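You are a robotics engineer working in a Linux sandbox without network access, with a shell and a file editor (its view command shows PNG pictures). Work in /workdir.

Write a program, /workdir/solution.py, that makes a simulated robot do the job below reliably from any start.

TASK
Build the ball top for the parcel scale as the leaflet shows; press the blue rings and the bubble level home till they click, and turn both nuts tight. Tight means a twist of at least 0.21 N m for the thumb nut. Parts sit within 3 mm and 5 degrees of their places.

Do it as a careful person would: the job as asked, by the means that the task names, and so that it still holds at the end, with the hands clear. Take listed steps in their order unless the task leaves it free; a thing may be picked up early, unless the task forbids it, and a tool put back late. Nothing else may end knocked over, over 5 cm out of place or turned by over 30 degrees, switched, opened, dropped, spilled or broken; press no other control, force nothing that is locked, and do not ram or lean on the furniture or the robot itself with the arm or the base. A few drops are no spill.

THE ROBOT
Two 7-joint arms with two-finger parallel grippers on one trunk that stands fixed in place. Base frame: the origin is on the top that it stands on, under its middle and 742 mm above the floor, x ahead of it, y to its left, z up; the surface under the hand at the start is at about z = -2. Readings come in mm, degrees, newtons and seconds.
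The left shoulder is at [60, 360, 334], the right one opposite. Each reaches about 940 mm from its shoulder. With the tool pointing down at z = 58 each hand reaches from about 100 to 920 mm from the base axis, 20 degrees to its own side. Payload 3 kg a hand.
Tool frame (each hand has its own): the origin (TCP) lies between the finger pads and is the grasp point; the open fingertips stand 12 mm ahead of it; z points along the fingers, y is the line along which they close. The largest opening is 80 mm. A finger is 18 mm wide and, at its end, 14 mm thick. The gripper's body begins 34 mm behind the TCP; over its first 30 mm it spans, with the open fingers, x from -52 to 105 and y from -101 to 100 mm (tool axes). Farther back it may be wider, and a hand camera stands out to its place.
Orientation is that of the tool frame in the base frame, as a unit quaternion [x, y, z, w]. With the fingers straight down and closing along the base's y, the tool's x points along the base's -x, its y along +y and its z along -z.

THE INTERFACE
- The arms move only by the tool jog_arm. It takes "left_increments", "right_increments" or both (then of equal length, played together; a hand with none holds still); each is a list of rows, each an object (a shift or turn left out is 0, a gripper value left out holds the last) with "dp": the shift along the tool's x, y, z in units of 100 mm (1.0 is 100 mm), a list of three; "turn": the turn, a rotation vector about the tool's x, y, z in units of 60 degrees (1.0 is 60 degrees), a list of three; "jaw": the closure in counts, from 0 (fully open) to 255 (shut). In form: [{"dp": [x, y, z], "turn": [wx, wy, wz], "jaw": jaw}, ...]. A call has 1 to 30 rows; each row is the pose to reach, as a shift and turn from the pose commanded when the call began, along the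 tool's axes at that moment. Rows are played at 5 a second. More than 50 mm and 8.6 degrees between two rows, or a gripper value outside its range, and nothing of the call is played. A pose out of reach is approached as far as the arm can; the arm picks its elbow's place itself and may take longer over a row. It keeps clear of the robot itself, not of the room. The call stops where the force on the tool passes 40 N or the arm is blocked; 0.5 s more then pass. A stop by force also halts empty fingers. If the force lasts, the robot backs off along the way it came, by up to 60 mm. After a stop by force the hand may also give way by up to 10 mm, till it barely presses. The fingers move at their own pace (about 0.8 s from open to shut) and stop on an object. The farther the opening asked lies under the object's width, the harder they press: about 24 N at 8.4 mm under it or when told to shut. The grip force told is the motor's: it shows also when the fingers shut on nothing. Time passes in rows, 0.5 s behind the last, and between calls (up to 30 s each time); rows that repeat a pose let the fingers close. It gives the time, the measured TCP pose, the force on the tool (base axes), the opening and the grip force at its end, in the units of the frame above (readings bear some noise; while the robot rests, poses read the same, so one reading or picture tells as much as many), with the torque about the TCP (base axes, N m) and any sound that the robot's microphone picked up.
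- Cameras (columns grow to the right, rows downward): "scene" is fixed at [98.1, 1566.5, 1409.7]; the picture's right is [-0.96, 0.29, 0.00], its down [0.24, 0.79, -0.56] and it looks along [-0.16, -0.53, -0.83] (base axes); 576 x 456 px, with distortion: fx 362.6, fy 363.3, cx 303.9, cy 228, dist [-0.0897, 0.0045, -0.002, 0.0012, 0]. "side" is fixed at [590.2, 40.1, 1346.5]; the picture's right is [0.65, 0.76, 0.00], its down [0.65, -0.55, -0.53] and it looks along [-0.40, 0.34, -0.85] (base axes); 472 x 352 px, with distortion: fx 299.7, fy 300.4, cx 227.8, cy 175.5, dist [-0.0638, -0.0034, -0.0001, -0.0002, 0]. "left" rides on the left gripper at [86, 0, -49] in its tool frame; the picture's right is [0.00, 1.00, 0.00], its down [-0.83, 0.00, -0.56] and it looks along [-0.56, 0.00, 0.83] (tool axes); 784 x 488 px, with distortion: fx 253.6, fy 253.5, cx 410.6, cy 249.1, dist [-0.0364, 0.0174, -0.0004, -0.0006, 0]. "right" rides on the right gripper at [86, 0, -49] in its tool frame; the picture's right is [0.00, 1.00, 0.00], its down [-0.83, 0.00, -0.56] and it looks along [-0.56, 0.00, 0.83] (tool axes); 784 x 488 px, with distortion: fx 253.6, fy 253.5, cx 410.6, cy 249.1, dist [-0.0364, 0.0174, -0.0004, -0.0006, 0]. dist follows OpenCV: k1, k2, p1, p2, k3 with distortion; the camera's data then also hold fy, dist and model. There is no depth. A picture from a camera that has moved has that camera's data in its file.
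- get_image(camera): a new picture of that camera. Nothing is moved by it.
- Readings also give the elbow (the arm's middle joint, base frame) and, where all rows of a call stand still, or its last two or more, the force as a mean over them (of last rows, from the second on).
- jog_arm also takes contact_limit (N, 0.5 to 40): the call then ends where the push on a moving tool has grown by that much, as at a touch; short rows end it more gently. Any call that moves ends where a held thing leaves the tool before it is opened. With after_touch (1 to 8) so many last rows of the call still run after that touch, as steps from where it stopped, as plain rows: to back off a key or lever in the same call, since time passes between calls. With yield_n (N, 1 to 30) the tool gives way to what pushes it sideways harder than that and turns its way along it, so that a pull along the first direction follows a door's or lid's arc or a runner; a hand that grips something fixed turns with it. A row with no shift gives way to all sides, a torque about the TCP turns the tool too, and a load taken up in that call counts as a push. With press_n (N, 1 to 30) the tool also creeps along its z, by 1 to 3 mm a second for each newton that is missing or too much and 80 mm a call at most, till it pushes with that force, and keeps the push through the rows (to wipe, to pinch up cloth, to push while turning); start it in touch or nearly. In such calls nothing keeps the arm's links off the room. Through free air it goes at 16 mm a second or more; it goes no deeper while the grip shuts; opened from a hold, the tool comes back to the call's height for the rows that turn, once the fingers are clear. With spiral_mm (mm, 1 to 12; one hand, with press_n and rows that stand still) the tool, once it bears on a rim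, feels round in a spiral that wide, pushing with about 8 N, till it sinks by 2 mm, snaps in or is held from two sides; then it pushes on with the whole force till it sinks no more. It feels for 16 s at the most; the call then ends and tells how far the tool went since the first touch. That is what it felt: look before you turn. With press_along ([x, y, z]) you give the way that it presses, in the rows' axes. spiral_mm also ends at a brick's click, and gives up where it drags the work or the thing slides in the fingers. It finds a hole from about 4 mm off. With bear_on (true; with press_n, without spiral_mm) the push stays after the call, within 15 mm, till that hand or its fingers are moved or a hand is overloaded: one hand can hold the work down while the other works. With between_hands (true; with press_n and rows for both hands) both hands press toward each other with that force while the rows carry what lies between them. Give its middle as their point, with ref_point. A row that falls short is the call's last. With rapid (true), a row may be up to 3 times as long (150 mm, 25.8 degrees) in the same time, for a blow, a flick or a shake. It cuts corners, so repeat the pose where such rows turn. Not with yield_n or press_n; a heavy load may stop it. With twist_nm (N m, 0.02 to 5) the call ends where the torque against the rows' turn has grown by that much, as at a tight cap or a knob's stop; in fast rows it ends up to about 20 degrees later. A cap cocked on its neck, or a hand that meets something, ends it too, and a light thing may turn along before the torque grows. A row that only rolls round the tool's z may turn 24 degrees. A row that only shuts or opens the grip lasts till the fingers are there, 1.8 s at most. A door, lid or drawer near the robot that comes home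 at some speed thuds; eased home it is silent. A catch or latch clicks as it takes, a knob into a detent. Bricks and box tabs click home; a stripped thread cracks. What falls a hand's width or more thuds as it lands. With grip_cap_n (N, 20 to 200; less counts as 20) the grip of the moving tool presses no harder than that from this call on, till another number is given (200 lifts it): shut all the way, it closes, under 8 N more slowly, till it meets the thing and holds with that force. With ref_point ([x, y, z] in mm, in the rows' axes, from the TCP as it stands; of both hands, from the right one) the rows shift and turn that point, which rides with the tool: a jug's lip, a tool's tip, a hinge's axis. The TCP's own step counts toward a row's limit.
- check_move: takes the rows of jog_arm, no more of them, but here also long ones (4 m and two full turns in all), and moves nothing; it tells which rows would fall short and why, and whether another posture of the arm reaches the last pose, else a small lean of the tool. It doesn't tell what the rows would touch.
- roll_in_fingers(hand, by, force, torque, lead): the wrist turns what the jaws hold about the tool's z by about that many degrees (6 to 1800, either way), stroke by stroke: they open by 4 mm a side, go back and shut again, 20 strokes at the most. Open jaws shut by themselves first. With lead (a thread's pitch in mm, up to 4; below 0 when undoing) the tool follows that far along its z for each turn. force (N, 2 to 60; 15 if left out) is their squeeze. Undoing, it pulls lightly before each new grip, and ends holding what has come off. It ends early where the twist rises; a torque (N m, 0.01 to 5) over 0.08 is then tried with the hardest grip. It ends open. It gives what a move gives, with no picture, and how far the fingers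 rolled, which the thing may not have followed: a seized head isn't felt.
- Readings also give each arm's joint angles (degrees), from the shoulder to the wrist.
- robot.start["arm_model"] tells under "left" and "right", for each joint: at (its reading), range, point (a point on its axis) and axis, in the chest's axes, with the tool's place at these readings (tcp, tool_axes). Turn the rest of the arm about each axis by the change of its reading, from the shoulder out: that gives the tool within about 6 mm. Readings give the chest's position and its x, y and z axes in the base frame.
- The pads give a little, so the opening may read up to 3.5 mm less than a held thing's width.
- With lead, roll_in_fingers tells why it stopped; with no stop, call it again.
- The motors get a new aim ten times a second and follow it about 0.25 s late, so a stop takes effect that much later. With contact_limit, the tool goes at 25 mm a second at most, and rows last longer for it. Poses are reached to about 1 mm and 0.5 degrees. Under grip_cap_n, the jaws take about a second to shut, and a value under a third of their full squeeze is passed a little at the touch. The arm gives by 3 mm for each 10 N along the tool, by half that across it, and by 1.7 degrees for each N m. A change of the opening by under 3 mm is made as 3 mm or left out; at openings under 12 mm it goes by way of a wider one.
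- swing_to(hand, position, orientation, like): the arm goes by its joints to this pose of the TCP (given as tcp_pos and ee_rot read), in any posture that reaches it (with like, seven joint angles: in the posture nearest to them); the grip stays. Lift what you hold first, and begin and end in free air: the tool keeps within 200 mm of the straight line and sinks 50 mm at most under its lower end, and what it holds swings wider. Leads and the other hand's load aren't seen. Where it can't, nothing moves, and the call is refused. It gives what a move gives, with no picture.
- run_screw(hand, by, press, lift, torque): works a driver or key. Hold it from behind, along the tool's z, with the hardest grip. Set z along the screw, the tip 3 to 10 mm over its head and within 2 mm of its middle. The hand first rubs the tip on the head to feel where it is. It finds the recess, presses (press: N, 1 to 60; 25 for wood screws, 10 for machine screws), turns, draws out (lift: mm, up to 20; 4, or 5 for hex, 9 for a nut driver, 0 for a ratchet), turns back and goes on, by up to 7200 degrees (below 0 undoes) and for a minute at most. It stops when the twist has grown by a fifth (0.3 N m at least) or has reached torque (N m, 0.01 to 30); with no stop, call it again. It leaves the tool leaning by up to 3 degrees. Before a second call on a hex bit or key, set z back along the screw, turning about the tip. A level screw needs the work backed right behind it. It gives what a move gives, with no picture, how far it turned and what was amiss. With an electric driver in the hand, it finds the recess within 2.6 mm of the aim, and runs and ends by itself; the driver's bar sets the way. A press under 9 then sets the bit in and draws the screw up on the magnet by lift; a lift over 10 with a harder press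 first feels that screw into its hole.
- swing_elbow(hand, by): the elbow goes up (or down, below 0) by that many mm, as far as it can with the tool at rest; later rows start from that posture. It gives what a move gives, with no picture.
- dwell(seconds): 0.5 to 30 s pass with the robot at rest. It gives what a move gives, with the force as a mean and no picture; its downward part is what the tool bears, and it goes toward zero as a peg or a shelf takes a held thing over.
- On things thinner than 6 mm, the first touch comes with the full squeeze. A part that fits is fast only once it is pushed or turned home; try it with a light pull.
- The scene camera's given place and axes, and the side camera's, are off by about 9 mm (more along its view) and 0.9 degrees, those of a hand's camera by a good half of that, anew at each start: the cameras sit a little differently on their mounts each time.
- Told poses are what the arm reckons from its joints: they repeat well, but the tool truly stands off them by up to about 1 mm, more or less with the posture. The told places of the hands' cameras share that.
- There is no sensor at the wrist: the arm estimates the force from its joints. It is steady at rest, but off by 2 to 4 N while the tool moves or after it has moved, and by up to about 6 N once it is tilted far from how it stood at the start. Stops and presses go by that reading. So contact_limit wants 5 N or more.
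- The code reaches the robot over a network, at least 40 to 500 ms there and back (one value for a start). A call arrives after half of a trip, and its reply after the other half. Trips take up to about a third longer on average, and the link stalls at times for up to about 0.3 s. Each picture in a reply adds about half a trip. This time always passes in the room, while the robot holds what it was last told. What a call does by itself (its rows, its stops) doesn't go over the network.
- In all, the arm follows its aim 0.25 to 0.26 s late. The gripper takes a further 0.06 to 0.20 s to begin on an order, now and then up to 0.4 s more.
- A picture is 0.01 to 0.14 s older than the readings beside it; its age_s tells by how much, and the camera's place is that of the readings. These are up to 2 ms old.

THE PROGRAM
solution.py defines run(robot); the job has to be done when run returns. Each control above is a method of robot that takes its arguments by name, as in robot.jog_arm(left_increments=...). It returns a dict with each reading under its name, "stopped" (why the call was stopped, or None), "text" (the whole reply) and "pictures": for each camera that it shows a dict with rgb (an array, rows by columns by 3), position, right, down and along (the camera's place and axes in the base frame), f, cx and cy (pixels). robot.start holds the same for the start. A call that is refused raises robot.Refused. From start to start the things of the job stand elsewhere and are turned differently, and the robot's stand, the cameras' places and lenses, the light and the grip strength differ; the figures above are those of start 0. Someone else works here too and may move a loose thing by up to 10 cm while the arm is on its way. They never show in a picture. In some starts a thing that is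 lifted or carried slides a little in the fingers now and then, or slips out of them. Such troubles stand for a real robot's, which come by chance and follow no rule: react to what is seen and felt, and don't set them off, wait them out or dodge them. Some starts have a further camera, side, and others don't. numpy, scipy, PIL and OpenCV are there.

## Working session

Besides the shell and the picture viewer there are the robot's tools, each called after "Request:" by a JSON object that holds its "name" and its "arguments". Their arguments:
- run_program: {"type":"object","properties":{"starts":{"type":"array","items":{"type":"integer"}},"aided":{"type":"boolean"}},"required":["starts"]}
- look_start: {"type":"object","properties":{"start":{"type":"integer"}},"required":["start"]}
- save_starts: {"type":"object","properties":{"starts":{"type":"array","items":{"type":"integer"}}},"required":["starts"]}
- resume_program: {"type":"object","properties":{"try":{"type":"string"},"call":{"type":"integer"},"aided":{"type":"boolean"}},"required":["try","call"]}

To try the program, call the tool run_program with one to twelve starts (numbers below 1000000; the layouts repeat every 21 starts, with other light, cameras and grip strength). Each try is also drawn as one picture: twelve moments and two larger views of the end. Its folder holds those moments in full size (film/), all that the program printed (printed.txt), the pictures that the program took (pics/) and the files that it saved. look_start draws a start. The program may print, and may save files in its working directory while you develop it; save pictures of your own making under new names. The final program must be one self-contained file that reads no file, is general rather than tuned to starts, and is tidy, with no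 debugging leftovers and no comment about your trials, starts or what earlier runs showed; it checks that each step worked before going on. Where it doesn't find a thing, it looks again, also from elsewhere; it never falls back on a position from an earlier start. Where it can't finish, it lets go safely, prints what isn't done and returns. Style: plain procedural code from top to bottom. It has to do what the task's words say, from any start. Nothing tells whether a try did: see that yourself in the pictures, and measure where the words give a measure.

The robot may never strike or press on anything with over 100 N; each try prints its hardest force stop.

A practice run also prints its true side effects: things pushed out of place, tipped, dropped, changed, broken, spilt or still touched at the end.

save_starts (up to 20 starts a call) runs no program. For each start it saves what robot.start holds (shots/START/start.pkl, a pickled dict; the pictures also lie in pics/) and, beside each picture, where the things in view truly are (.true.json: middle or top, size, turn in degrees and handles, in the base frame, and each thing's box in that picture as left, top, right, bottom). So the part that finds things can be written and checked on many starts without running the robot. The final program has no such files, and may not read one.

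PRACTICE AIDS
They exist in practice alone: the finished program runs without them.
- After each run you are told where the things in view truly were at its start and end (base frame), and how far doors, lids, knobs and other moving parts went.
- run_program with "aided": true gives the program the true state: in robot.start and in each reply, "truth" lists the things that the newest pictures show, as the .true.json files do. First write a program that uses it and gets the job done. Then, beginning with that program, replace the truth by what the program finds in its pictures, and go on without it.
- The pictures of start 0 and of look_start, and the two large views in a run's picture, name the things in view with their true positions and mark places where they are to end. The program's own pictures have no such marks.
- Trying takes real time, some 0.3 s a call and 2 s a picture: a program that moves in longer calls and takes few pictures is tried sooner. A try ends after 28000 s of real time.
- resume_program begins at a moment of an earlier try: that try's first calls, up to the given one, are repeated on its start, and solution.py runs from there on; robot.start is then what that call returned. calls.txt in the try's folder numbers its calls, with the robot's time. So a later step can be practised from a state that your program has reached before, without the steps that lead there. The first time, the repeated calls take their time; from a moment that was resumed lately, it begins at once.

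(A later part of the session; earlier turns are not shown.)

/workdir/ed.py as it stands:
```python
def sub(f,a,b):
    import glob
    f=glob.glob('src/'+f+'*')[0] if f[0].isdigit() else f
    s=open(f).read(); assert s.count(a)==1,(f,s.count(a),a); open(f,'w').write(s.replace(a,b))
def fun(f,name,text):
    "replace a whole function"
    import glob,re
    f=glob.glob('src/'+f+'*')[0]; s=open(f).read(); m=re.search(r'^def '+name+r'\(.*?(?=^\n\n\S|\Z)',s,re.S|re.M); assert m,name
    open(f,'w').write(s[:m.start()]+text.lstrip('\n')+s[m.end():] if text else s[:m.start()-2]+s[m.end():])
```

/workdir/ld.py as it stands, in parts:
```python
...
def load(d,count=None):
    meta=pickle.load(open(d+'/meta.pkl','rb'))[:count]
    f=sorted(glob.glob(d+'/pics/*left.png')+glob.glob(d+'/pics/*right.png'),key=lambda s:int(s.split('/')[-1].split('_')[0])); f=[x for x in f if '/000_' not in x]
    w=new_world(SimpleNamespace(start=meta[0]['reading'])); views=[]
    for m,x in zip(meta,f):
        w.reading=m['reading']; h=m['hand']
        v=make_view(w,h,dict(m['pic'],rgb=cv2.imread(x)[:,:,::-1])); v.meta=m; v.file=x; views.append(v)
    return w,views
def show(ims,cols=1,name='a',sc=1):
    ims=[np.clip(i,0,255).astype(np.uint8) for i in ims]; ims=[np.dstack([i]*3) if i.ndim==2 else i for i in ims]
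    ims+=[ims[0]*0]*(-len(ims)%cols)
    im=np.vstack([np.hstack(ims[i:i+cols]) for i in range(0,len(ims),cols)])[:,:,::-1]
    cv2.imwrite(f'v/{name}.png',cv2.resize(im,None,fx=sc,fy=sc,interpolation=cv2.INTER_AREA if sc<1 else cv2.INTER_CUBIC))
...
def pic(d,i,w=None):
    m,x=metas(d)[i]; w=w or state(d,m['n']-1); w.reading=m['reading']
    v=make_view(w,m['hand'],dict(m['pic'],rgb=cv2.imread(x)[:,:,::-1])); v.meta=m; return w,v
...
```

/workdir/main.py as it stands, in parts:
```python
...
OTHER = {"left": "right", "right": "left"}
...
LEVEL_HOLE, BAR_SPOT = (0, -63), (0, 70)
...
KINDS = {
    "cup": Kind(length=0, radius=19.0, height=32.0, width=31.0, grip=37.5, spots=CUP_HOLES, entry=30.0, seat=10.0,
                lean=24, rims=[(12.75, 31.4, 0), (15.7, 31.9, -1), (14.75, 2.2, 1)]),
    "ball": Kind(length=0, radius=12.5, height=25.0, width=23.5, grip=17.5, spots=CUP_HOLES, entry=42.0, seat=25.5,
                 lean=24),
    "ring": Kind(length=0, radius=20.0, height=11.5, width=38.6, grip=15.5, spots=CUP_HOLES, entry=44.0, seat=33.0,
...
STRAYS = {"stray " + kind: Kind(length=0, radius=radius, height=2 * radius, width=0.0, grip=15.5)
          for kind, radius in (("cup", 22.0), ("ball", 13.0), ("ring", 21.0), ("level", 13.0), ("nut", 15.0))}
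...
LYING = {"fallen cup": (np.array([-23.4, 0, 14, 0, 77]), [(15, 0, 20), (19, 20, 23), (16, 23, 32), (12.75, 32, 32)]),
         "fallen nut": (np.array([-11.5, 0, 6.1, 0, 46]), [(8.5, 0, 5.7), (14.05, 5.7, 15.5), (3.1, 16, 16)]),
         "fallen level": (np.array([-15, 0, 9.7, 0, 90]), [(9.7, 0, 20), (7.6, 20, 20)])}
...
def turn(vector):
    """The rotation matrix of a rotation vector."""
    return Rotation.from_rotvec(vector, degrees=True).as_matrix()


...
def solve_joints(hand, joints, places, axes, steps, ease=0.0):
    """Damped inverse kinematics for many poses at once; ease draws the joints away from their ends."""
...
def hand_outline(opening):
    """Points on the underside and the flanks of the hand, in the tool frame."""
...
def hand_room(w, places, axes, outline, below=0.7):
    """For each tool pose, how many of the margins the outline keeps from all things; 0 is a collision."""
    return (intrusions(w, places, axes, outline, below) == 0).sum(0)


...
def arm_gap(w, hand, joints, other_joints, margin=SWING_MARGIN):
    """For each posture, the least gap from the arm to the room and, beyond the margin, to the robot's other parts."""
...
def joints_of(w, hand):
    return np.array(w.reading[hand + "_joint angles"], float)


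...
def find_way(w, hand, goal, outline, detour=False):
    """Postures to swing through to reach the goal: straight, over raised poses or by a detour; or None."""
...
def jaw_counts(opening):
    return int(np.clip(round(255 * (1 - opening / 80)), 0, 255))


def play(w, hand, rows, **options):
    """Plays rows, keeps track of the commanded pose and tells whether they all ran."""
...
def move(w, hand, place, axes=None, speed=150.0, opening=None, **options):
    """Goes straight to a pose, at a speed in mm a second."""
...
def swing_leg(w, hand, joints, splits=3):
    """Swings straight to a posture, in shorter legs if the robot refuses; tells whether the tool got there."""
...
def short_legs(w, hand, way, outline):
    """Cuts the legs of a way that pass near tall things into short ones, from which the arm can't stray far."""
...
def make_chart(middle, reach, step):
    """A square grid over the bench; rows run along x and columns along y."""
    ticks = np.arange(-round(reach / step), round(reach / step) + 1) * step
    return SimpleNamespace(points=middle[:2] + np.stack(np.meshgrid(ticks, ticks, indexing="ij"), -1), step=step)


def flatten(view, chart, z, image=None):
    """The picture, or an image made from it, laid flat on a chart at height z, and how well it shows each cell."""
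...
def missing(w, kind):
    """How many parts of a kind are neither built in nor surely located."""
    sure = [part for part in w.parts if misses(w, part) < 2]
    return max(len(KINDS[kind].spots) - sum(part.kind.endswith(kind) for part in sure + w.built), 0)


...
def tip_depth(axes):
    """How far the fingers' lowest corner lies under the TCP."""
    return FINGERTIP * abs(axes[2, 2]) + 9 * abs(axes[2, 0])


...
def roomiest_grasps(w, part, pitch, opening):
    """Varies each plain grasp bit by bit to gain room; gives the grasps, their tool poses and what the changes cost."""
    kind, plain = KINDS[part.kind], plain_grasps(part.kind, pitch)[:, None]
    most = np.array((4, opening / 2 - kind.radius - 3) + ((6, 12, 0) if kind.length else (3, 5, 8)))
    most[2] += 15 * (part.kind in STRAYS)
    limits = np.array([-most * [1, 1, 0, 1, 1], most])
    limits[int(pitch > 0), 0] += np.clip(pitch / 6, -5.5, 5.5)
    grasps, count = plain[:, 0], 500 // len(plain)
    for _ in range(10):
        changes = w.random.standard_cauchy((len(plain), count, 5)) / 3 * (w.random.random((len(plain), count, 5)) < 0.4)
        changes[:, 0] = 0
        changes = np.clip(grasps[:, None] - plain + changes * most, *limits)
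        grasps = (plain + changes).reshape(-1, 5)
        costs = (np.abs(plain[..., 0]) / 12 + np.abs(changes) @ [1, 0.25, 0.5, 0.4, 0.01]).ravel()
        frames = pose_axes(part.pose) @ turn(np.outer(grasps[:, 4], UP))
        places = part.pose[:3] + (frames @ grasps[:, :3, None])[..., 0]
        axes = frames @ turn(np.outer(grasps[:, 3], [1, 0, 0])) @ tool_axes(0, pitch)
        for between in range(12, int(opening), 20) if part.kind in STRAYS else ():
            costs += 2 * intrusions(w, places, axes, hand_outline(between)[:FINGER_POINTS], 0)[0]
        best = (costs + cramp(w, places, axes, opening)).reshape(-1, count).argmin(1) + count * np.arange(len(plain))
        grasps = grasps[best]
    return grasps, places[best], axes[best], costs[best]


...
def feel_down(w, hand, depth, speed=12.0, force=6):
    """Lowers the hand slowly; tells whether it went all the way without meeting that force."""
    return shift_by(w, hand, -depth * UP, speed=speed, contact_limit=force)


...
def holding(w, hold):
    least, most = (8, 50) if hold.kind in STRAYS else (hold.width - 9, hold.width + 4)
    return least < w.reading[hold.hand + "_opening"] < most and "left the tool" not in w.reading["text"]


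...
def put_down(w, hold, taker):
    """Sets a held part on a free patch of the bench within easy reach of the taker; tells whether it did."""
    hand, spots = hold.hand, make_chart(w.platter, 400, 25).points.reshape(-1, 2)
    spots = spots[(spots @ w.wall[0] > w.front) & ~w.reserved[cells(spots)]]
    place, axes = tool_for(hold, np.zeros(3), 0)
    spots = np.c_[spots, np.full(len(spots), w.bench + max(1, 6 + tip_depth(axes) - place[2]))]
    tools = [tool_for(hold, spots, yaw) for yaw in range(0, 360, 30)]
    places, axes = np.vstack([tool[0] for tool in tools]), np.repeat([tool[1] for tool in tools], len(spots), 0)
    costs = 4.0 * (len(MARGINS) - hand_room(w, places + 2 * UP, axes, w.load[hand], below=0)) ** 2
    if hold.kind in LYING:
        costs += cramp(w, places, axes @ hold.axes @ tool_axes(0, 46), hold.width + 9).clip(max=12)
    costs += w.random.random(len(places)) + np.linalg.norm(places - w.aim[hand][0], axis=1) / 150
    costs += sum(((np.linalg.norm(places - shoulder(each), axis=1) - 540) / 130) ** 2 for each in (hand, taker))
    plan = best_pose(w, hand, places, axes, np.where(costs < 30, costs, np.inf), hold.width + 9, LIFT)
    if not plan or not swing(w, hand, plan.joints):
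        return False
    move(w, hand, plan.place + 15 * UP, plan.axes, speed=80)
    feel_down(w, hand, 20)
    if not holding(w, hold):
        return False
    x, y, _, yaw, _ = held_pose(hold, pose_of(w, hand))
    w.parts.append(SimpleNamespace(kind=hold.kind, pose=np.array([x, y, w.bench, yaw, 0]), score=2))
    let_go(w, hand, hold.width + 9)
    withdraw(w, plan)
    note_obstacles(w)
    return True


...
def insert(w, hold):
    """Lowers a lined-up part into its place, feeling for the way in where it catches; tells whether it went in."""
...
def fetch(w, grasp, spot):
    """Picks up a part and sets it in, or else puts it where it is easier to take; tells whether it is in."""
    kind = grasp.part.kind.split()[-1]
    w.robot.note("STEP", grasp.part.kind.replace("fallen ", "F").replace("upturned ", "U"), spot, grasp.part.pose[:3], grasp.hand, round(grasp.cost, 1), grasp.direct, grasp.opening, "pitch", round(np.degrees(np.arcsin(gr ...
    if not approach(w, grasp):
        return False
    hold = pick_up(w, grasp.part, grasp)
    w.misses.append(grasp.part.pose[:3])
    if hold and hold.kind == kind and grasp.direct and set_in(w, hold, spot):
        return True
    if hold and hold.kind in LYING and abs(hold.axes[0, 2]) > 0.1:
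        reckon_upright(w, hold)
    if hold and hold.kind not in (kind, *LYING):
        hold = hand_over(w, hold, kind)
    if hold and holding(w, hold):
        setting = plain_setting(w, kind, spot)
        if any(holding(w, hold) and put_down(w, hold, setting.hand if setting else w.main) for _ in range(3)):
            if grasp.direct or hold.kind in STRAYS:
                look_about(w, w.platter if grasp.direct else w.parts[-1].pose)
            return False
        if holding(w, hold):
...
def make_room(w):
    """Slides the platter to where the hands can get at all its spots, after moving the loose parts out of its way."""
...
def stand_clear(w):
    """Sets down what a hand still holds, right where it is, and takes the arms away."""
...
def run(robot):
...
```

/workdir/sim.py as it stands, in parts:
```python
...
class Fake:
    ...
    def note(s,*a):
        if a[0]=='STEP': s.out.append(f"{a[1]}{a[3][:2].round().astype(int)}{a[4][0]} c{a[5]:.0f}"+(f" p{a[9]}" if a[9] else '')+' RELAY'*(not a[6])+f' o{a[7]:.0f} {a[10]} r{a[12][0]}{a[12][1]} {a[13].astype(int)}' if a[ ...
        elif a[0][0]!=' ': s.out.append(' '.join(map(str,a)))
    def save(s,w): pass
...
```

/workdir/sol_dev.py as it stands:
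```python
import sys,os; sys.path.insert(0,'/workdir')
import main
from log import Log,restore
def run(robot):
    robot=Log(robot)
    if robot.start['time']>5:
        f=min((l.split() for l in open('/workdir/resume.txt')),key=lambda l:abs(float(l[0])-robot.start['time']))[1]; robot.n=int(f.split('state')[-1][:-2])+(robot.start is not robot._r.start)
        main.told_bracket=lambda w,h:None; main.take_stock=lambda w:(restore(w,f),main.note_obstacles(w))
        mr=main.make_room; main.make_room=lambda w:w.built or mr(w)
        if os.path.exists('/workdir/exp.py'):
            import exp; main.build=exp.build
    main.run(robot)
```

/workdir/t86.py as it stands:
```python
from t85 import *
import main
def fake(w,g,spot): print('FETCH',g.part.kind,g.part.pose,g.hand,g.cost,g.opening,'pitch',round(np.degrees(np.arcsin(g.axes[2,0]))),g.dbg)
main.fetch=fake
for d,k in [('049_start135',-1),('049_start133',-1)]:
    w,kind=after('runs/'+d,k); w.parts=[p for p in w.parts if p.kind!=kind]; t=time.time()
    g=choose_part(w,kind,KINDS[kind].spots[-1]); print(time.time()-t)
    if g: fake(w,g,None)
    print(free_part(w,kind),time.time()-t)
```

```bash
cd /workdir && cat > /tmp/e.py <<'E'
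import sys; sys.path.insert(0,'/workdir')
from ed import *
sub('70','most[2] += 15 * (part.kind in STRAYS)','most[2] += kind.radius / 2 * (part.kind in STRAYS)')
sub('70','range(12, int(opening), 20) if part.kind in STRAYS else ():\n            costs += 2 * intr','np.arange(kind.radius + 8, opening, 15) if part.kind in STRAYS else ():\n            costs += intr')
sub('90','hold.kind not in (kind, *LYING):','hold.kind not in (kind, *LYING, *STRAYS):')
sub('70','''    feel_down(w, hand, 20)
    if not holding(w, hold):
        return False
    x, y''','''    feel_down(w, hand, plan.place[2] + 14 - tip_depth(plan.axes) - w.bench)
    if not holding(w, hold):
        return False
    x, y''')
E
python /tmp/e.py && sh build.sh
cat > inject.py <<'E'
"""dev: my own drops, to test the recovery"""
import main
from main import *
P=dict(cup=.3,ball=.04,ring=.3,level=.6,bar=.5,nut=.75)
def install():
    rng=np.random.default_rng(); S=SimpleNamespace(due=False); swing0,step0=main.swing,main.build_step; bad=set()
    def swing(w,hand,goal):
        if not (S.due and len(w.load[hand])): return swing0(w,hand,goal)
        S.due=False; outline=np.vstack([hand_outline(60),w.load[hand]])
        if rng.random()>.35:
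            way=find_way(w,hand,goal,np.vstack([hand_outline(w.reading[hand+'_opening']),w.load[hand]]))
            if way is not None:
                way=short_legs(w,hand,way,outline)
                for j in way[:-1]: swing_leg(w,hand,j)
                q=joints_of(w,hand); swing_leg(w,hand,q+rng.uniform(.3,1)*(way[-1]-q))
        p,a=w.aim[hand]; op=w.reading[hand+'_opening']
        for _ in range(60):
            v=turn([0,0,rng.uniform(0,360)])@[rng.uniform(4,22),0,3]; t=rng.uniform(-3.5,3.5,3)
            ps=p+np.outer(range(1,5),v); ax=a@turn(np.outer(range(1,5),t))
            q,ok=solve_joints(hand,np.tile(joints_of(w,hand),(4,1)),ps,ax,10)
            if ok.all() and hand_room(w,ps,ax,outline).min()>=4 and arm_gap(w,hand,q,joints_of(w,OTHER[hand])).min()>2: break
        else: v=t=np.zeros(3)
        rows=[dict(dp=(a.T@v*k/100).tolist(),turn=(t*k/60).tolist()) for k in range(1,5)]; rows[2]['jaw']=jaw_counts(op+14)
        play(w,hand,rows); play(w,hand,[{}]*2); move(w,hand,p,a,opening=0); play(w,hand,[{'jaw':255}]*2)
        w.robot.note(w.robot.n,'0s/0 INJECT',hand[0],p,'left the tool'); return False
    def step(w,kind,spot):
        if spot in bad or kind=='nut' and BAR_SPOT in bad: return 'skip'
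        S.due=rng.random()<P[kind]
        try: step0(w,kind,spot)
        except Unfinished as e:
            w.robot.note('GAVEUP',kind,e); print('GAVEUP',kind,e,w.robot.n); bad.add(spot); w.robot.save(w); stand_clear(w)
            if missing(w,kind): w.parts.append(SimpleNamespace(kind=kind,pose=np.array([-400.,1400,0,0,0]),score=0))
            return 'skip'
    def build(w):
        w.robot.save(w); main.make_room(w)
        for kind in KINDS:
            for spot in KINDS[kind].spots:
                if not any(p.kind==kind and p.spot==spot for p in w.built):
                    w.robot.save(w)
                    if not step(w,kind,spot): w.built.append(SimpleNamespace(kind=kind,spot=spot))
    main.swing,main.build=swing,build
E
python - <<'E'
s=open('/workdir/sol_dev.py').read()
s=s.replace("    main.run(robot)","    elif 'truth' in robot.start:\n        import inject; inject.install()\n    main.run(robot)")
open('/workdir/sol_dev.py','w').write(s)
E
cp sol_dev.py solution.py; sed -i 's/grasp.part.kind.replace("fallen ", "F")/grasp.part.kind.replace("stray ", "S").replace("fallen ", "F")/' src/90_run.py; sh build.sh; python t86.py | grep FETCH; grep -E "^(40[5-9]|41[0-2]) |STEP ring \(80, -52" runs/049_start136/log.txt | cut -c1-330; grep -B12 "check ball (80, -52) 0.3" runs/049_start134/log.txt | cut -c1-200 | tail -8;  grep -A16 "check ball (80, -52) 0.3" runs/049_start134/log.txt | grep -E "check|looked"
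```

```text
FETCH upturned nut [664.7  382.66  -7.39  -0.    -0.  ] left 31.712588186031972 35.0 pitch 36 (array([  1,   0,  19,   0, 144]), 0, [np.int64(1), np.int64(4)], array([ 0.,  0., 80.]))
FETCH stray nut [664.7  382.66  -7.39  -0.    -0.  ] left 27.04373832562259 42.0 pitch -12 (array([  0,   0,  23,   0, 328]), 0, [np.int64(1), np.int64(2)], array([ 0.,  0., 80.]))
FETCH stray cup [314.39 -13.95  -3.48 135.18   0.  ] left 10.577198653927047 56.0 pitch 0 (array([  0,   0,  16,   0, 140]), 0, [np.int64(4), np.int64(5)], array([ 0.,  0., 80.]))
STEP ring (80, -52) [109.1 224.7  -2.5] right 17.3 True 52.0 pitch -12 [  0   3  17  -1 142] 0 [np.int64(3), np.int64(4)] [80.  0. 80.]
405 763s/938 jog_a r [287.6 393.4  96.1] F [-1  0  0] Mz -0.08 op 51.5 q [ 65  65  11  52   2  65 -95] 
406 766s/940 swing r [431.8 215.3 218.8] F [0 0 0] Mz -0.02 op 51.5 q [ 44  28  12  98  11  50 -98] dq 3
407 768s/941 swing r [187.6 222.1  94.6] F [0 1 0] Mz -0.05 op 51.5 q [ 54  30  22 121   0  26 -70] dq 0
408 pic 89 right
409 772s/944 jog_a r conta=10 [110.5 222.3  55.9] F [-1  1  0] Mz 0.09 op 51.5 q [ 63  33  20 124  -2  19 -61]  right hand out of reach, approached as far as the arm can: row 18 (row 18: the arm would meet the robot's body
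410 774s/945 jog_a r [109.4 222.8  55.8] F [-1  0  0] Mz 0.09 op 51.5 q [ 63  33  20 124  -2  19 -61]  right hand out of reach, approached as far as the arm can: row 1 (row 1: the arm would meet the robot's body; 
411 775s/945 jog_a r [109.5 222.7  55.7] F [-1  0  0] Mz 0.09 op 51.5 q [ 63  33  20 124  -2  19 -61] 
412 777s/946 jog_a r [187.2 222.4  94.5] F [-1  1  0] Mz -0.17 op 51.5 q [ 53  30  23 121  -1  26 -69] 
STEP ring (80, -52) [109.2 224.6  -2.7] right 28.7 True 52.0 pitch -12 [  0   3  17  -1 146] 0 [np.int64(3), np.int64(4)] [ 57. -57.  80.]
293 636s/679 jog_a l conta=6 [217.9 164.2  48.1] F [ 0 -1  1] Mz 0.04 op 23.8 q [ 23  19  42 157 123 -16  78] 
   base 38.1
   in [-0.7 -0.2 38.1]
294 638s/681 jog_a l [217.8 164.2  47.1] F [ 0 -1  1] Mz 0.07 op 32.8 q [ 24  19  42 157 123 -16  78] 
295 639s/681 jog_a l [217.4 164.3 102.4] F [0 0 0] Mz 0.07 op 32.8 q [ -6  15  68 154 144 -24  53] 
296 pic 72 left
   platter 0.78 [ 0.1  0.  -0.   0. ]
   check ball (80, -52) 0.3
   check ball (80, -52) 0.3
   looked about 5 ['ball'] []
```

Request:
{"name": "run_program", "arguments": {"starts": [1,2,3,4,11,13], "aided": true}}

```text
start 1: the program ran to its end; ended at 1695 s after 849 calls; force stops 0; side effects: none; picture: runs/050_start1/film.png
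truly, at the start (base frame, mm): ball top platter middle [404.0, 522.0, 26.0], turned -101.0 degrees; ball cup middle [260.0, 491.0, 9.0], turned -15.0 degrees; steel ball middle [428.0, 734.0, 5.0], turned 107.0 degrees; ball cup middle [206.0, 679.0, 9.0], turned 63.0 degrees; steel ball middle [430.0, 293.0, 5.0], turned -121.0 degrees; ball cup middle [292.0, 789.0, 9.0], turned 128.0 degrees; steel ball middle [283.0, 561.0, 5.0], turned 81.0 degrees; ball cup middle [361.0, 785.0, 9.0], turned 97.0 degrees; steel ball middle [515.0, 192.0, 5.0], turned 163.0 degrees; ball cup middle [591.0, 649.0, 9.0], turned -136.0 degrees; steel ball middle [511.0, 244.0, 5.0], turned 163.0 degrees; stop bar middle [639.0, 723.0, 6.0], turned 176.0 degrees; retaining ring middle [279.0, 363.0, -1.0], turned 88.0 degrees; retaining ring middle [283.0, 262.0, -1.0], turned -3.0 degrees; retaining ring middle [354.0, 327.0, -1.0], turned 60.0 degrees; retaining ring middle [178.0, 457.0, -1.0], turned 115.0 degrees
truly, at the end (base frame, mm): ball top platter middle [404.0, 522.0, 26.0], turned -101.0 degrees; ball cup middle [367.0, 610.0, 19.0], turned 103.0 degrees; steel ball middle [338.0, 453.0, 31.0], turned 168.0 degrees; ball cup middle [409.0, 439.0, 19.0], turned -62.0 degrees; steel ball middle [409.0, 439.0, 31.0], turned 156.0 degrees; ball cup middle [438.0, 597.0, 19.0], turned 29.0 degrees; steel ball middle [438.0, 597.0, 31.0], turned -29.0 degrees; ball cup middle [397.0, 523.0, 19.0], turned 97.0 degrees; steel ball middle [396.0, 524.0, 31.0], turned 166.0 degrees; ball cup middle [338.0, 453.0, 19.0], turned -138.0 degrees; steel ball middle [367.0, 609.0, 31.0], turned 12.0 degrees; stop bar middle [473.0, 509.0, 36.0], turned 79.0 degrees; retaining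 ring middle [397.0, 523.0, 32.0], turned -75.0 degrees; retaining ring middle [409.0, 439.0, 32.0], turned 178.0 degrees; retaining ring middle [438.0, 597.0, 32.0], turned 10.0 degrees; retaining ring middle [367.0, 610.0, 32.0], turned 17.0 degrees
The ball top is built.

start 2: the program ran to its end; ended at 2668 s after 1399 calls; force stops 9, the hardest at 46 N; side effects: none; picture: runs/050_start2/film.png
truly, at the start (base frame, mm): ball top platter middle [468.0, 410.0, 28.0], turned -123.0 degrees; ball cup middle [598.0, 682.0, 11.0], turned 50.0 degrees; steel ball middle [613.0, 314.0, 7.0], turned -81.0 degrees; ball cup middle [331.0, 621.0, 11.0], turned 155.0 degrees; steel ball middle [389.0, 150.0, 7.0], turned -153.0 degrees; ball cup middle [573.0, 560.0, 11.0], turned 94.0 degrees; steel ball middle [485.0, 16.0, 7.0], turned 86.0 degrees; ball cup middle [402.0, 601.0, 11.0], turned 90.0 degrees; steel ball middle [519.0, 597.0, 7.0], turned -129.0 degrees; ball cup middle [270.0, 517.0, 11.0], turned 61.0 degrees; steel ball middle [482.0, 177.0, 13.0], turned 58.0 degrees; stop bar middle [701.0, 524.0, 8.0], turned -123.0 degrees; retaining ring middle [218.0, 410.0, 0.0], turned -25.0 degrees; retaining ring middle [433.0, 101.0, 0.0], turned 90.0 degrees; retaining ring middle [275.0, 287.0, 0.0], turned 52.0 degrees; retaining ring middle [364.0, 246.0, 0.0], turned -28.0 degrees
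truly, at the end (base frame, mm): ball top platter middle [468.0, 410.0, 28.0], turned -123.0 degrees; ball cup middle [441.0, 332.0, 21.0], turned -28.0 degrees; steel ball middle [381.0, 372.0, 33.0], turned 153.0 degrees; ball cup middle [468.0, 505.0, 21.0], turned -79.0 degrees; steel ball middle [441.0, 332.0, 33.0], turned -176.0 degrees; ball cup middle [461.0, 414.0, 21.0], turned 54.0 degrees; steel ball middle [468.0, 505.0, 33.0], turned -138.0 degrees; ball cup middle [381.0, 372.0, 21.0], turned -142.0 degrees; steel ball middle [461.0, 414.0, 33.0], turned -169.0 degrees; ball cup middle [528.0, 467.0, 21.0], turned -172.0 degrees; steel ball middle [529.0, 467.0, 33.0], turned 131.0 degrees; stop bar middle [527.0, 372.0, 38.0], turned -123.0 degrees; retaining ring middle [381.0, 372.0, 34.0], turned -23.0 degrees; retaining ring middle [441.0, 332.0, 34.0], turned -33.0 degrees; retaining ring middle [468.0, 505.0, 34.0], turned -72.0 degrees; retaining ring middle [528.0, 467.0, 34.0], turned -1.0 degrees
GAVEUP ring the ring wouldn't go in 554
GAVEUP level the level wouldn't go in 939
The ball top is built.

start 3: the program ran to its end; ended at 1926 s after 964 calls; force stops 3, the hardest at 88 N; side effects: none; picture: runs/050_start3/film.png
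truly, at the start (base frame, mm): ball top platter middle [287.0, 132.0, 28.0], turned 174.0 degrees; ball cup middle [282.0, 381.0, 11.0], turned 56.0 degrees; steel ball middle [507.0, 145.0, 7.0], turned 13.0 degrees; ball cup middle [279.0, 278.0, 11.0], turned -99.0 degrees; steel ball middle [512.0, 267.0, 7.0], turned -25.0 degrees; ball cup middle [314.0, -53.0, 11.0], turned -22.0 degrees; steel ball middle [296.0, -121.0, 7.0], turned -168.0 degrees; ball cup middle [196.0, 369.0, 11.0], turned 88.0 degrees; steel ball middle [499.0, 6.0, 7.0], turned 95.0 degrees; ball cup middle [378.0, 289.0, 11.0], turned -166.0 degrees; steel ball middle [511.0, 213.0, 7.0], turned 106.0 degrees; stop bar middle [458.0, 291.0, 8.0], turned -96.0 degrees; retaining ring middle [229.0, -69.0, 0.0], turned -20.0 degrees; retaining ring middle [251.0, -6.0, 0.0], turned -92.0 degrees; retaining ring middle [392.0, -100.0, 0.0], turned -15.0 degrees; retaining ring middle [157.0, -174.0, 0.0], turned -31.0 degrees
truly, at the end (base frame, mm): ball top platter middle [286.0, 133.0, 28.0], turned 173.0 degrees; ball cup middle [372.0, 175.0, 21.0], turned -1.0 degrees; steel ball middle [364.0, 104.0, 33.0], turned -15.0 degrees; ball cup middle [287.0, 141.0, 21.0], turned -125.0 degrees; steel ball middle [288.0, 141.0, 33.0], turned 37.0 degrees; ball cup middle [205.0, 122.0, 21.0], turned -48.0 degrees; steel ball middle [205.0, 122.0, 33.0], turned 100.0 degrees; ball cup middle [213.0, 194.0, 21.0], turned 125.0 degrees; steel ball middle [214.0, 195.0, 33.0], turned -152.0 degrees; ball cup middle [364.0, 104.0, 21.0], turned 177.0 degrees; steel ball middle [372.0, 175.0, 33.0], turned 154.0 degrees; stop bar middle [278.0, 64.0, 38.0], turned -7.0 degrees; retaining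 ring middle [364.0, 104.0, 34.0], turned -48.0 degrees; retaining ring middle [213.0, 194.0, 34.0], turned -68.0 degrees; retaining ring middle [205.0, 122.0, 34.0], turned -171.0 degrees; retaining ring middle [372.0, 175.0, 34.0], turned 29.0 degrees
GAVEUP level no level is in sight and in reach 650
The ball top is built.

start 4: the program ran to its end; ended at 1476 s after 830 calls; force stops 1, the hardest at 42 N; side effects: none; picture: runs/050_start4/film.png
truly, at the start (base frame, mm): ball top platter middle [374.0, 302.0, 31.0], turned -100.0 degrees; ball cup middle [199.0, 478.0, 14.0], turned 13.0 degrees; steel ball middle [493.0, 307.0, 10.0], turned 110.0 degrees; ball cup middle [241.0, 547.0, 14.0], turned -159.0 degrees; ball cup middle [195.0, 275.0, 14.0], turned 60.0 degrees; steel ball middle [410.0, 82.0, 10.0], turned 58.0 degrees; ball cup middle [400.0, 505.0, 14.0], turned 106.0 degrees; steel ball middle [213.0, 118.0, 10.0], turned 126.0 degrees; ball cup middle [329.0, 499.0, 14.0], turned -88.0 degrees; steel ball middle [472.0, 202.0, 10.0], turned -130.0 degrees; stop bar middle [564.0, 469.0, 11.0], turned -95.0 degrees; retaining ring middle [79.0, 169.0, 3.0], turned 48.0 degrees; retaining ring middle [289.0, 94.0, 3.0], turned -135.0 degrees; retaining ring middle [514.0, -16.0, 3.0], turned -97.0 degrees; retaining ring middle [362.0, 21.0, 3.0], turned -55.0 degrees; retaining ring middle [188.0, 192.0, 3.0], turned 159.0 degrees
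truly, at the end (base frame, mm): ball top platter middle [374.0, 302.0, 31.0], turned -101.0 degrees; ball cup middle [365.0, 303.0, 24.0], turned -21.0 degrees; steel ball middle [366.0, 303.0, 36.0], turned -103.0 degrees; ball cup middle [408.0, 377.0, 24.0], turned 1.0 degrees; steel ball middle [308.0, 233.0, 36.0], turned 100.0 degrees; ball cup middle [337.0, 391.0, 24.0], turned 95.0 degrees; steel ball middle [408.0, 377.0, 36.0], turned 111.0 degrees; ball cup middle [308.0, 233.0, 24.0], turned 130.0 degrees; steel ball middle [378.0, 219.0, 36.0], turned -51.0 degrees; ball cup middle [378.0, 219.0, 24.0], turned 60.0 degrees; steel ball middle [338.0, 391.0, 36.0], turned -102.0 degrees; stop bar middle [443.0, 289.0, 41.0], turned 79.0 degrees; retaining ring middle [308.0, 233.0, 37.0], turned 94.0 degrees; retaining ring middle [408.0, 377.0, 37.0], turned 80.0 degrees; retaining ring middle [365.0, 303.0, 37.0], turned -113.0 degrees; retaining ring middle [378.0, 219.0, 37.0], turned 139.0 degrees
The ball top is built.

start 11: the program ran to its end; ended at 1663 s after 869 calls; force stops 1, the hardest at 52 N; side effects: none; picture: runs/050_start11/film.png
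truly, at the start (base frame, mm): ball top platter middle [489.0, 490.0, 28.0], turned -119.0 degrees; ball cup middle [384.0, 592.0, 11.0], turned -139.0 degrees; steel ball middle [540.0, 835.0, 7.0], turned 41.0 degrees; ball cup middle [567.0, 718.0, 11.0], turned -26.0 degrees; steel ball middle [335.0, 544.0, 7.0], turned -137.0 degrees; ball cup middle [315.0, 643.0, 11.0], turned 161.0 degrees; steel ball middle [592.0, 101.0, 7.0], turned -40.0 degrees; ball cup middle [648.0, 681.0, 11.0], turned -72.0 degrees; steel ball middle [261.0, 583.0, 7.0], turned 88.0 degrees; ball cup middle [400.0, 726.0, 11.0], turned 51.0 degrees; steel ball middle [598.0, 480.0, 7.0], turned 112.0 degrees; stop bar middle [713.0, 593.0, 8.0], turned -121.0 degrees; retaining ring middle [316.0, 486.0, 0.0], turned -48.0 degrees; retaining ring middle [355.0, 355.0, 0.0], turned -134.0 degrees; retaining ring middle [273.0, 318.0, 0.0], turned -115.0 degrees; retaining ring middle [435.0, 177.0, 0.0], turned 68.0 degrees
truly, at the end (base frame, mm): ball top platter middle [488.0, 490.0, 28.0], turned -119.0 degrees; ball cup middle [467.0, 410.0, 21.0], turned 31.0 degrees; steel ball middle [482.0, 494.0, 33.0], turned -5.0 degrees; ball cup middle [482.0, 494.0, 21.0], turned -166.0 degrees; steel ball middle [545.0, 550.0, 33.0], turned -6.0 degrees; ball cup middle [545.0, 550.0, 21.0], turned -169.0 degrees; steel ball middle [482.0, 584.0, 33.0], turned 29.0 degrees; ball cup middle [482.0, 584.0, 21.0], turned -41.0 degrees; steel ball middle [467.0, 410.0, 33.0], turned -95.0 degrees; ball cup middle [404.0, 445.0, 21.0], turned -128.0 degrees; steel ball middle [404.0, 445.0, 33.0], turned -18.0 degrees; stop bar middle [549.0, 455.0, 38.0], turned -119.0 degrees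; retaining ring middle [545.0, 550.0, 34.0], turned 32.0 degrees; retaining ring middle [482.0, 494.0, 34.0], turned 144.0 degrees; retaining ring middle [482.0, 584.0, 34.0], turned -114.0 degrees; retaining ring middle [467.0, 410.0, 34.0], turned 57.0 degrees
GAVEUP level no level is in sight and in reach 594
The ball top is built.

start 13: the program ran to its end; ended at 2753 s after 1469 calls; force stops 2, the hardest at 55 N; side effects: none; picture: runs/050_start13/film.png
truly, at the start (base frame, mm): ball top platter middle [343.0, 33.0, 32.0], turned -99.0 degrees; ball cup middle [316.0, 307.0, 15.0], turned -40.0 degrees; steel ball middle [240.0, 153.0, 11.0], turned -51.0 degrees; ball cup middle [238.0, 299.0, 15.0], turned 160.0 degrees; steel ball middle [437.0, 245.0, 11.0], turned 163.0 degrees; ball cup middle [168.0, -25.0, 15.0], turned -105.0 degrees; steel ball middle [361.0, -146.0, 11.0], turned 80.0 degrees; ball cup middle [371.0, 198.0, 15.0], turned 133.0 degrees; steel ball middle [466.0, -248.0, 11.0], turned 127.0 degrees; ball cup middle [308.0, 371.0, 15.0], turned -12.0 degrees; steel ball middle [434.0, -179.0, 17.0], turned 78.0 degrees; stop bar middle [544.0, 184.0, 12.0], turned -100.0 degrees; retaining ring middle [177.0, -100.0, 4.0], turned 34.0 degrees; retaining ring middle [121.0, -198.0, 4.0], turned 164.0 degrees; retaining ring middle [301.0, -156.0, 4.0], turned 68.0 degrees; retaining ring middle [230.0, -193.0, 4.0], turned -21.0 degrees
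truly, at the end (base frame, mm): ball top platter middle [344.0, 35.0, 32.0], turned -99.0 degrees; ball cup middle [376.0, 111.0, 25.0], turned -168.0 degrees; steel ball middle [337.0, 36.0, 37.0], turned -17.0 degrees; ball cup middle [305.0, 122.0, 25.0], turned -179.0 degrees; steel ball middle [304.0, 122.0, 37.0], turned 82.0 degrees; ball cup middle [280.0, -36.0, 39.0], turned -6.0 degrees; steel ball middle [351.0, -48.0, 37.0], turned 25.0 degrees; ball cup middle [351.0, -47.0, 25.0], turned 28.0 degrees; steel ball middle [466.0, -248.0, 11.0], turned 127.0 degrees; ball cup middle [336.0, 36.0, 25.0], turned -79.0 degrees; steel ball middle [376.0, 111.0, 37.0], turned 150.0 degrees; stop bar middle [413.0, 24.0, 42.0], turned 81.0 degrees; retaining ring middle [305.0, 122.0, 38.0], turned -36.0 degrees; retaining ring middle [121.0, -198.0, 4.0], turned 164.0 degrees; retaining ring middle [376.0, 111.0, 38.0], turned -131.0 degrees; retaining ring middle [351.0, -47.0, 38.0], turned 122.0 degrees
GAVEUP cup the cup wouldn't go in 904
The ball top is built.
```

```bash
cd /workdir; python sm.py 050 | sed 's/ looka/ a/g; s/ looke/ e/g'
```

```text
050_start1  SHIFT [0. 0.]|cu SLIP@85 FAIL@86 a|cu|cu|cu SLIP@146 FAIL@146 a|cu|cu-12|Fc36~ SLIP@205 FAIL@206 a|cu SLIP@225 FAIL@226 a|cu|ba|ba|ba|ba|ba|ri|ri SLIP@391 FAIL@391 a|ri held[ 3 0 -2 0 0]s|ri SLIP@446 FAIL@446 a|ri|ri-12 SLIP@496 FAIL@496 a|ri|ri-12|le SLIP@569 FAIL@569 a|le-12s|ba SLIP@628 FAIL@628 a|Fb9~|ba|nu SLIP@705 FAIL@705 a|nu 2120:T-0.05 2150:T-0.17|nu 2110:T-0.09 2140:T-0.04
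050_start11  SHIFT [0. 0.]|cu|cu SLIP@104 FAIL@104 a|cu|cu~|cu~|cu~|cu~|Fc-24~ FAIL@189 a|Fc-24~|cu|cu|cu|ba|ba|ba|ba(0.32) FAIL@356 a(0.55)|ba|ri HIT@404|ri|ri SLIP@442 FAIL@442 a|ri SLIP@462 THUD@462 FAIL@462 a|ri|ri-12|Sr~ THUD@529 SLIP@532 FAIL@532 a|ri|le SLIP@583 FAIL@583 a GAVEUP level no|ba|nu SLIP@629 FAIL@629 a|nu 910:T0.02 2430:T-0.25 2460:T-0.28|nu SLIP@725 FAIL@725 a|Un12~|Un~|nu 300:T0.01 1520:T0.02 1850:T0.03 2190:T0.03 2540:T-0.02 2870:T-0.06 2900:T-0.21
050_start13  SHIFT [0. 0.]|cu FAIL@86 a|cus|cu SLIP@143 FAIL@143 a|cu|cu-12|cu-12|Fc-24~ SLIP@229 FAIL@230 a|Fc-24~ SLIP@249 FAIL@250 a a(0.17) e|Fc-24~ SLIP@330 FAIL@331 a a(0.15) e|Fc-24~ SLIP@410 FAIL@411 a a(0.17) e|Fc-24~ SLIP@490 FAIL@491 a a(0.18) e|Fc-24~ SLIP@570 FAIL@571 a a(0.16) e|Fc-24~ SLIP@650 FAIL@651 a a(0.16) e|Fc-24~ SLIP@731 FAIL@732 a a(0.14) e|Fc-24~ SLIP@811 FAIL@812 a a(0.14) e|Fc-24~ SLIP@892 FAIL@893 a GAVEUP cup the|ba|ba|ba(0.52)|ba|ri SLIP@998 FAIL@998 a|ri|ri HIT@1049|ri HIT@1071|ri12|leR THUD@1112 SLIP@1115 FAIL@1115 a|leR|ba(0.49)|nu THUD@1195 SLIP@1198 FAIL@1198 a|Un~|nu 2100:T-0.13 2130:T-0.22(0.59)|nuR THUD@1319 SLIP@1322 FAIL@1322 a|Fn-12~|nu FAIL@1351 a|Un~|nu 2100:T-0.05 2130:T-0.25
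050_start2  SHIFT [0. 0.]|cu|cu held[-1 0 3 0 0]|cu|cu held[-1 0 2 0 0]|cu held[-1 0 2 0 0]|ba|ba|ba|ba|ba-12|ri SLIP@280 FAIL@280 a|ri HIT@309|ri|ri SLIP@345 FAIL@345 a a(0.52) tipsF a(0.54) HIT@399 tipsF a(0.57) HIT@421 tipsF a HIT@443 tipsF a HIT@465 tipsF a HIT@487 tipsF a HIT@509 tipsF a HIT@531 tipsF a HIT@553 tipsF GAVEUP ring the|ri|ri-12|le SLIP@623 FAIL@623 a|Ul~|Ul~|Ul~|Ul~|Ul~|Ul~|Ul~ a(0.0) e|Ul~ a(0.0) e|Ul~ GAVEUP level the|ba THUD@953 SLIP@956 FAIL@956 a|Fb3~|bass|nu THUD@1026 SLIP@1029 FAIL@1029 a|nu 1510:T0.05 2450:T-0.42 2480:T-0.16|nu THUD@1122 SLIP@1125 FAIL@1125 a|Un~ a(-0.0) e|Un~ a(-0.0) e|nu 300:T0.03 1510:T0.0 1840:T-0.01 2480:T-0.15 2510:T-0.19
050_start3  SHIFT [0. 0.]|cu|cu|cuR|cu-12s|cuR-36~|cuR-12|ba|ba|ba|ba|baR|ri-12 THUD@327 SLIP@330 FAIL@330 a|ri|riR|ri HIT@406 FAIL@408 a HIT@431 tipsT|ri THUD@444 SLIP@447 FAIL@447 a|ri|riR HIT@498|leR SLIP@515 FAIL@515 a|FlR~|Fl-33~|le FAIL@564 a|Ul~|le FAIL@608 a|Ul~ SLIP@634 FAIL@638 a GAVEUP level no|ba SLIP@666 FAIL@666 a|Fb~|ba|nu THUD@743 SLIP@746 FAIL@746 a|nu 2100:T0.05 2130:T-0.06|Fn-12~ FAIL@826 a|Fn24~ THUD@846 SLIP@849 FAIL@849 a|Un~|nu 2100:T-0.03 2130:T-0.19
050_start4  SHIFT [0. 0.]|cu FAIL@85 a|cu|cu SLIP@131 FAIL@131 a|cus|cu THUD@172 SLIP@175 FAIL@175 a|cu FAIL@190 a a(0.3)|cu-12|cuR-24 held[-2 0 0 0 0]|Sc~ a|Uc~|cuR|ba|ba|ba(0.19) FAIL@396 a|ba12|ba12|ri|ri|ri SLIP@512 FAIL@512 a|riR held[-3 0 3 0 0]s|riR HIT@568|riR-12|le|ba(0.46)|nu SLIP@659 FAIL@659 a|nu 2090:T-0.25 2120:T-0.37|Un~|nu 900:T-0.03 1200:T0.02 2390:T-0.37 2420:T-0.32
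```

```bash
cd /workdir && cat > t87.py <<'E'
from t83 import *
ims=[]
for d in sorted(glob.glob(f'runs/{sys.argv[1]}*')):
    L=open(d+'/log.txt').read().split('\n')
    for i,l in enumerate(L):
        if 'INJECT' in l:
            p=np.array(l[l.index('[')+1:l.index(']')].split(),float); k=[x for x in L[:i] if x.startswith('STEP')][-1].split()[1]
            ids=[int(x.split()[2]) for x in L[i:] if ' pic ' in x]; end=[j for j in range(i,len(L)) if L[j].startswith('saved') or j==len(L)-1][0]
            steps=[x.split()[1] for x in L[i:end] if x.startswith(('STEP','GAVEUP'))]; bad=any(x.startswith('GAVE') for x in L[i:end])
            w,v=pic(d,ids[0]); im=np.ascontiguousarray(np.clip(flatten(v,make_chart(p,75,.75),w.bench+20)[0][:200,:200]*1.3,0,255).astype(np.uint8))
            cv2.putText(im,f'{d[14:]} {k} {l.split()[0]} p{ids[0]}',(2,14),0,.5,(255,0,0) if bad else (0,90,0),1); ims.append(im); print(d[14:],k,l.split()[0],ids[0],p,steps,bad)
show(ims,7)
E
python t87.py 050
```

```text
1 cup 146 45 [509.8 590.9 115.8] ['cup'] False
1 ring 391 99 [410.2 439.  103.1] ['ring'] False
1 ring 446 109 [418.1 505.8 104.8] ['ring'] False
1 ring 496 119 [374.9 603.9 104.9] ['ring'] False
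1 level 569 133 [347.7 537.8  98.2] ['level'] False
1 bar 628 143 [513.8 541.3 149.7] ['Fbar', 'bar'] False
1 nut 705 154 [336.7 237.3  91.1] ['nut'] False
11 cup 104 35 [542.7 535.7 116.4] ['cup'] False
11 ring 442 101 [470.9 435.3 100.8] ['ring', 'ring'] False
11 Sring 532 121 [494.1 667.5  96.1] ['ring'] False
11 level 583 131 [470.1 521.9 102.1] ['level'] True
11 nut 629 141 [536.3 356.9 112.6] ['nut'] False
11 nut 725 151 [509.5 377.9 130.2] ['Unut', 'Unut', 'nut'] False
13 cup 143 40 [282.8 -49.7 116.6] ['cup'] False
13 ring 998 334 [177.1 -99.8  93.9] ['ring'] False
13 level 1115 359 [260.9 242.3 103.4] ['level'] False
13 nut 1198 373 [428.9 108.7 133.6] ['Unut', 'nut'] False
13 nut 1322 384 [407.4 -66.1 138.6] ['Fnut', 'nut', 'Unut', 'nut'] False
2 ring 280 71 [527.6 459.2 119.4] ['ring'] False
2 ring 345 85 [496.2 437.2 120.8] ['ring'] True
2 level 623 153 [468.9 545.1 103.6] ['Ulevel', 'Ulevel', 'Ulevel', 'Ulevel', 'Ulevel', 'Ulevel', 'Ulevel', 'Ulevel', 'Ulevel', 'level'] True
2 bar 956 218 [575.4 400.  130.4] ['Fbar', 'bar'] False
2 nut 1029 229 [424.5 155.5 224. ] ['nut'] False
2 nut 1125 239 [528.5  61.1 173. ] ['Unut', 'Unut', 'nut'] False
3 ring 330 74 [351.3  43.4 103.7] ['ring'] False
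3 ring 447 97 [329.  -12.5  90.1] ['ring'] False
3 level 515 111 [298.2 219.8 100. ] ['Flevel', 'Flevel', 'level', 'Ulevel', 'level', 'Ulevel', 'level'] True
3 bar 666 138 [456.7 291.8  96.9] ['Fbar', 'bar'] False
3 nut 746 149 [345.6 -39.4 120.7] ['nut'] False
3 Fnut 849 165 [372.8 -50.   93.8] ['Unut', 'nut'] False
4 cup 131 41 [383.4 227.1 120.9] ['cup'] False
4 cup 175 51 [432.7 326.  186.3] ['cup', 'cup'] False
4 ring 512 123 [395.1 217.5 152. ] ['ring'] False
4 nut 659 149 [432.7 -16.3  96.1] ['nut'] False
```

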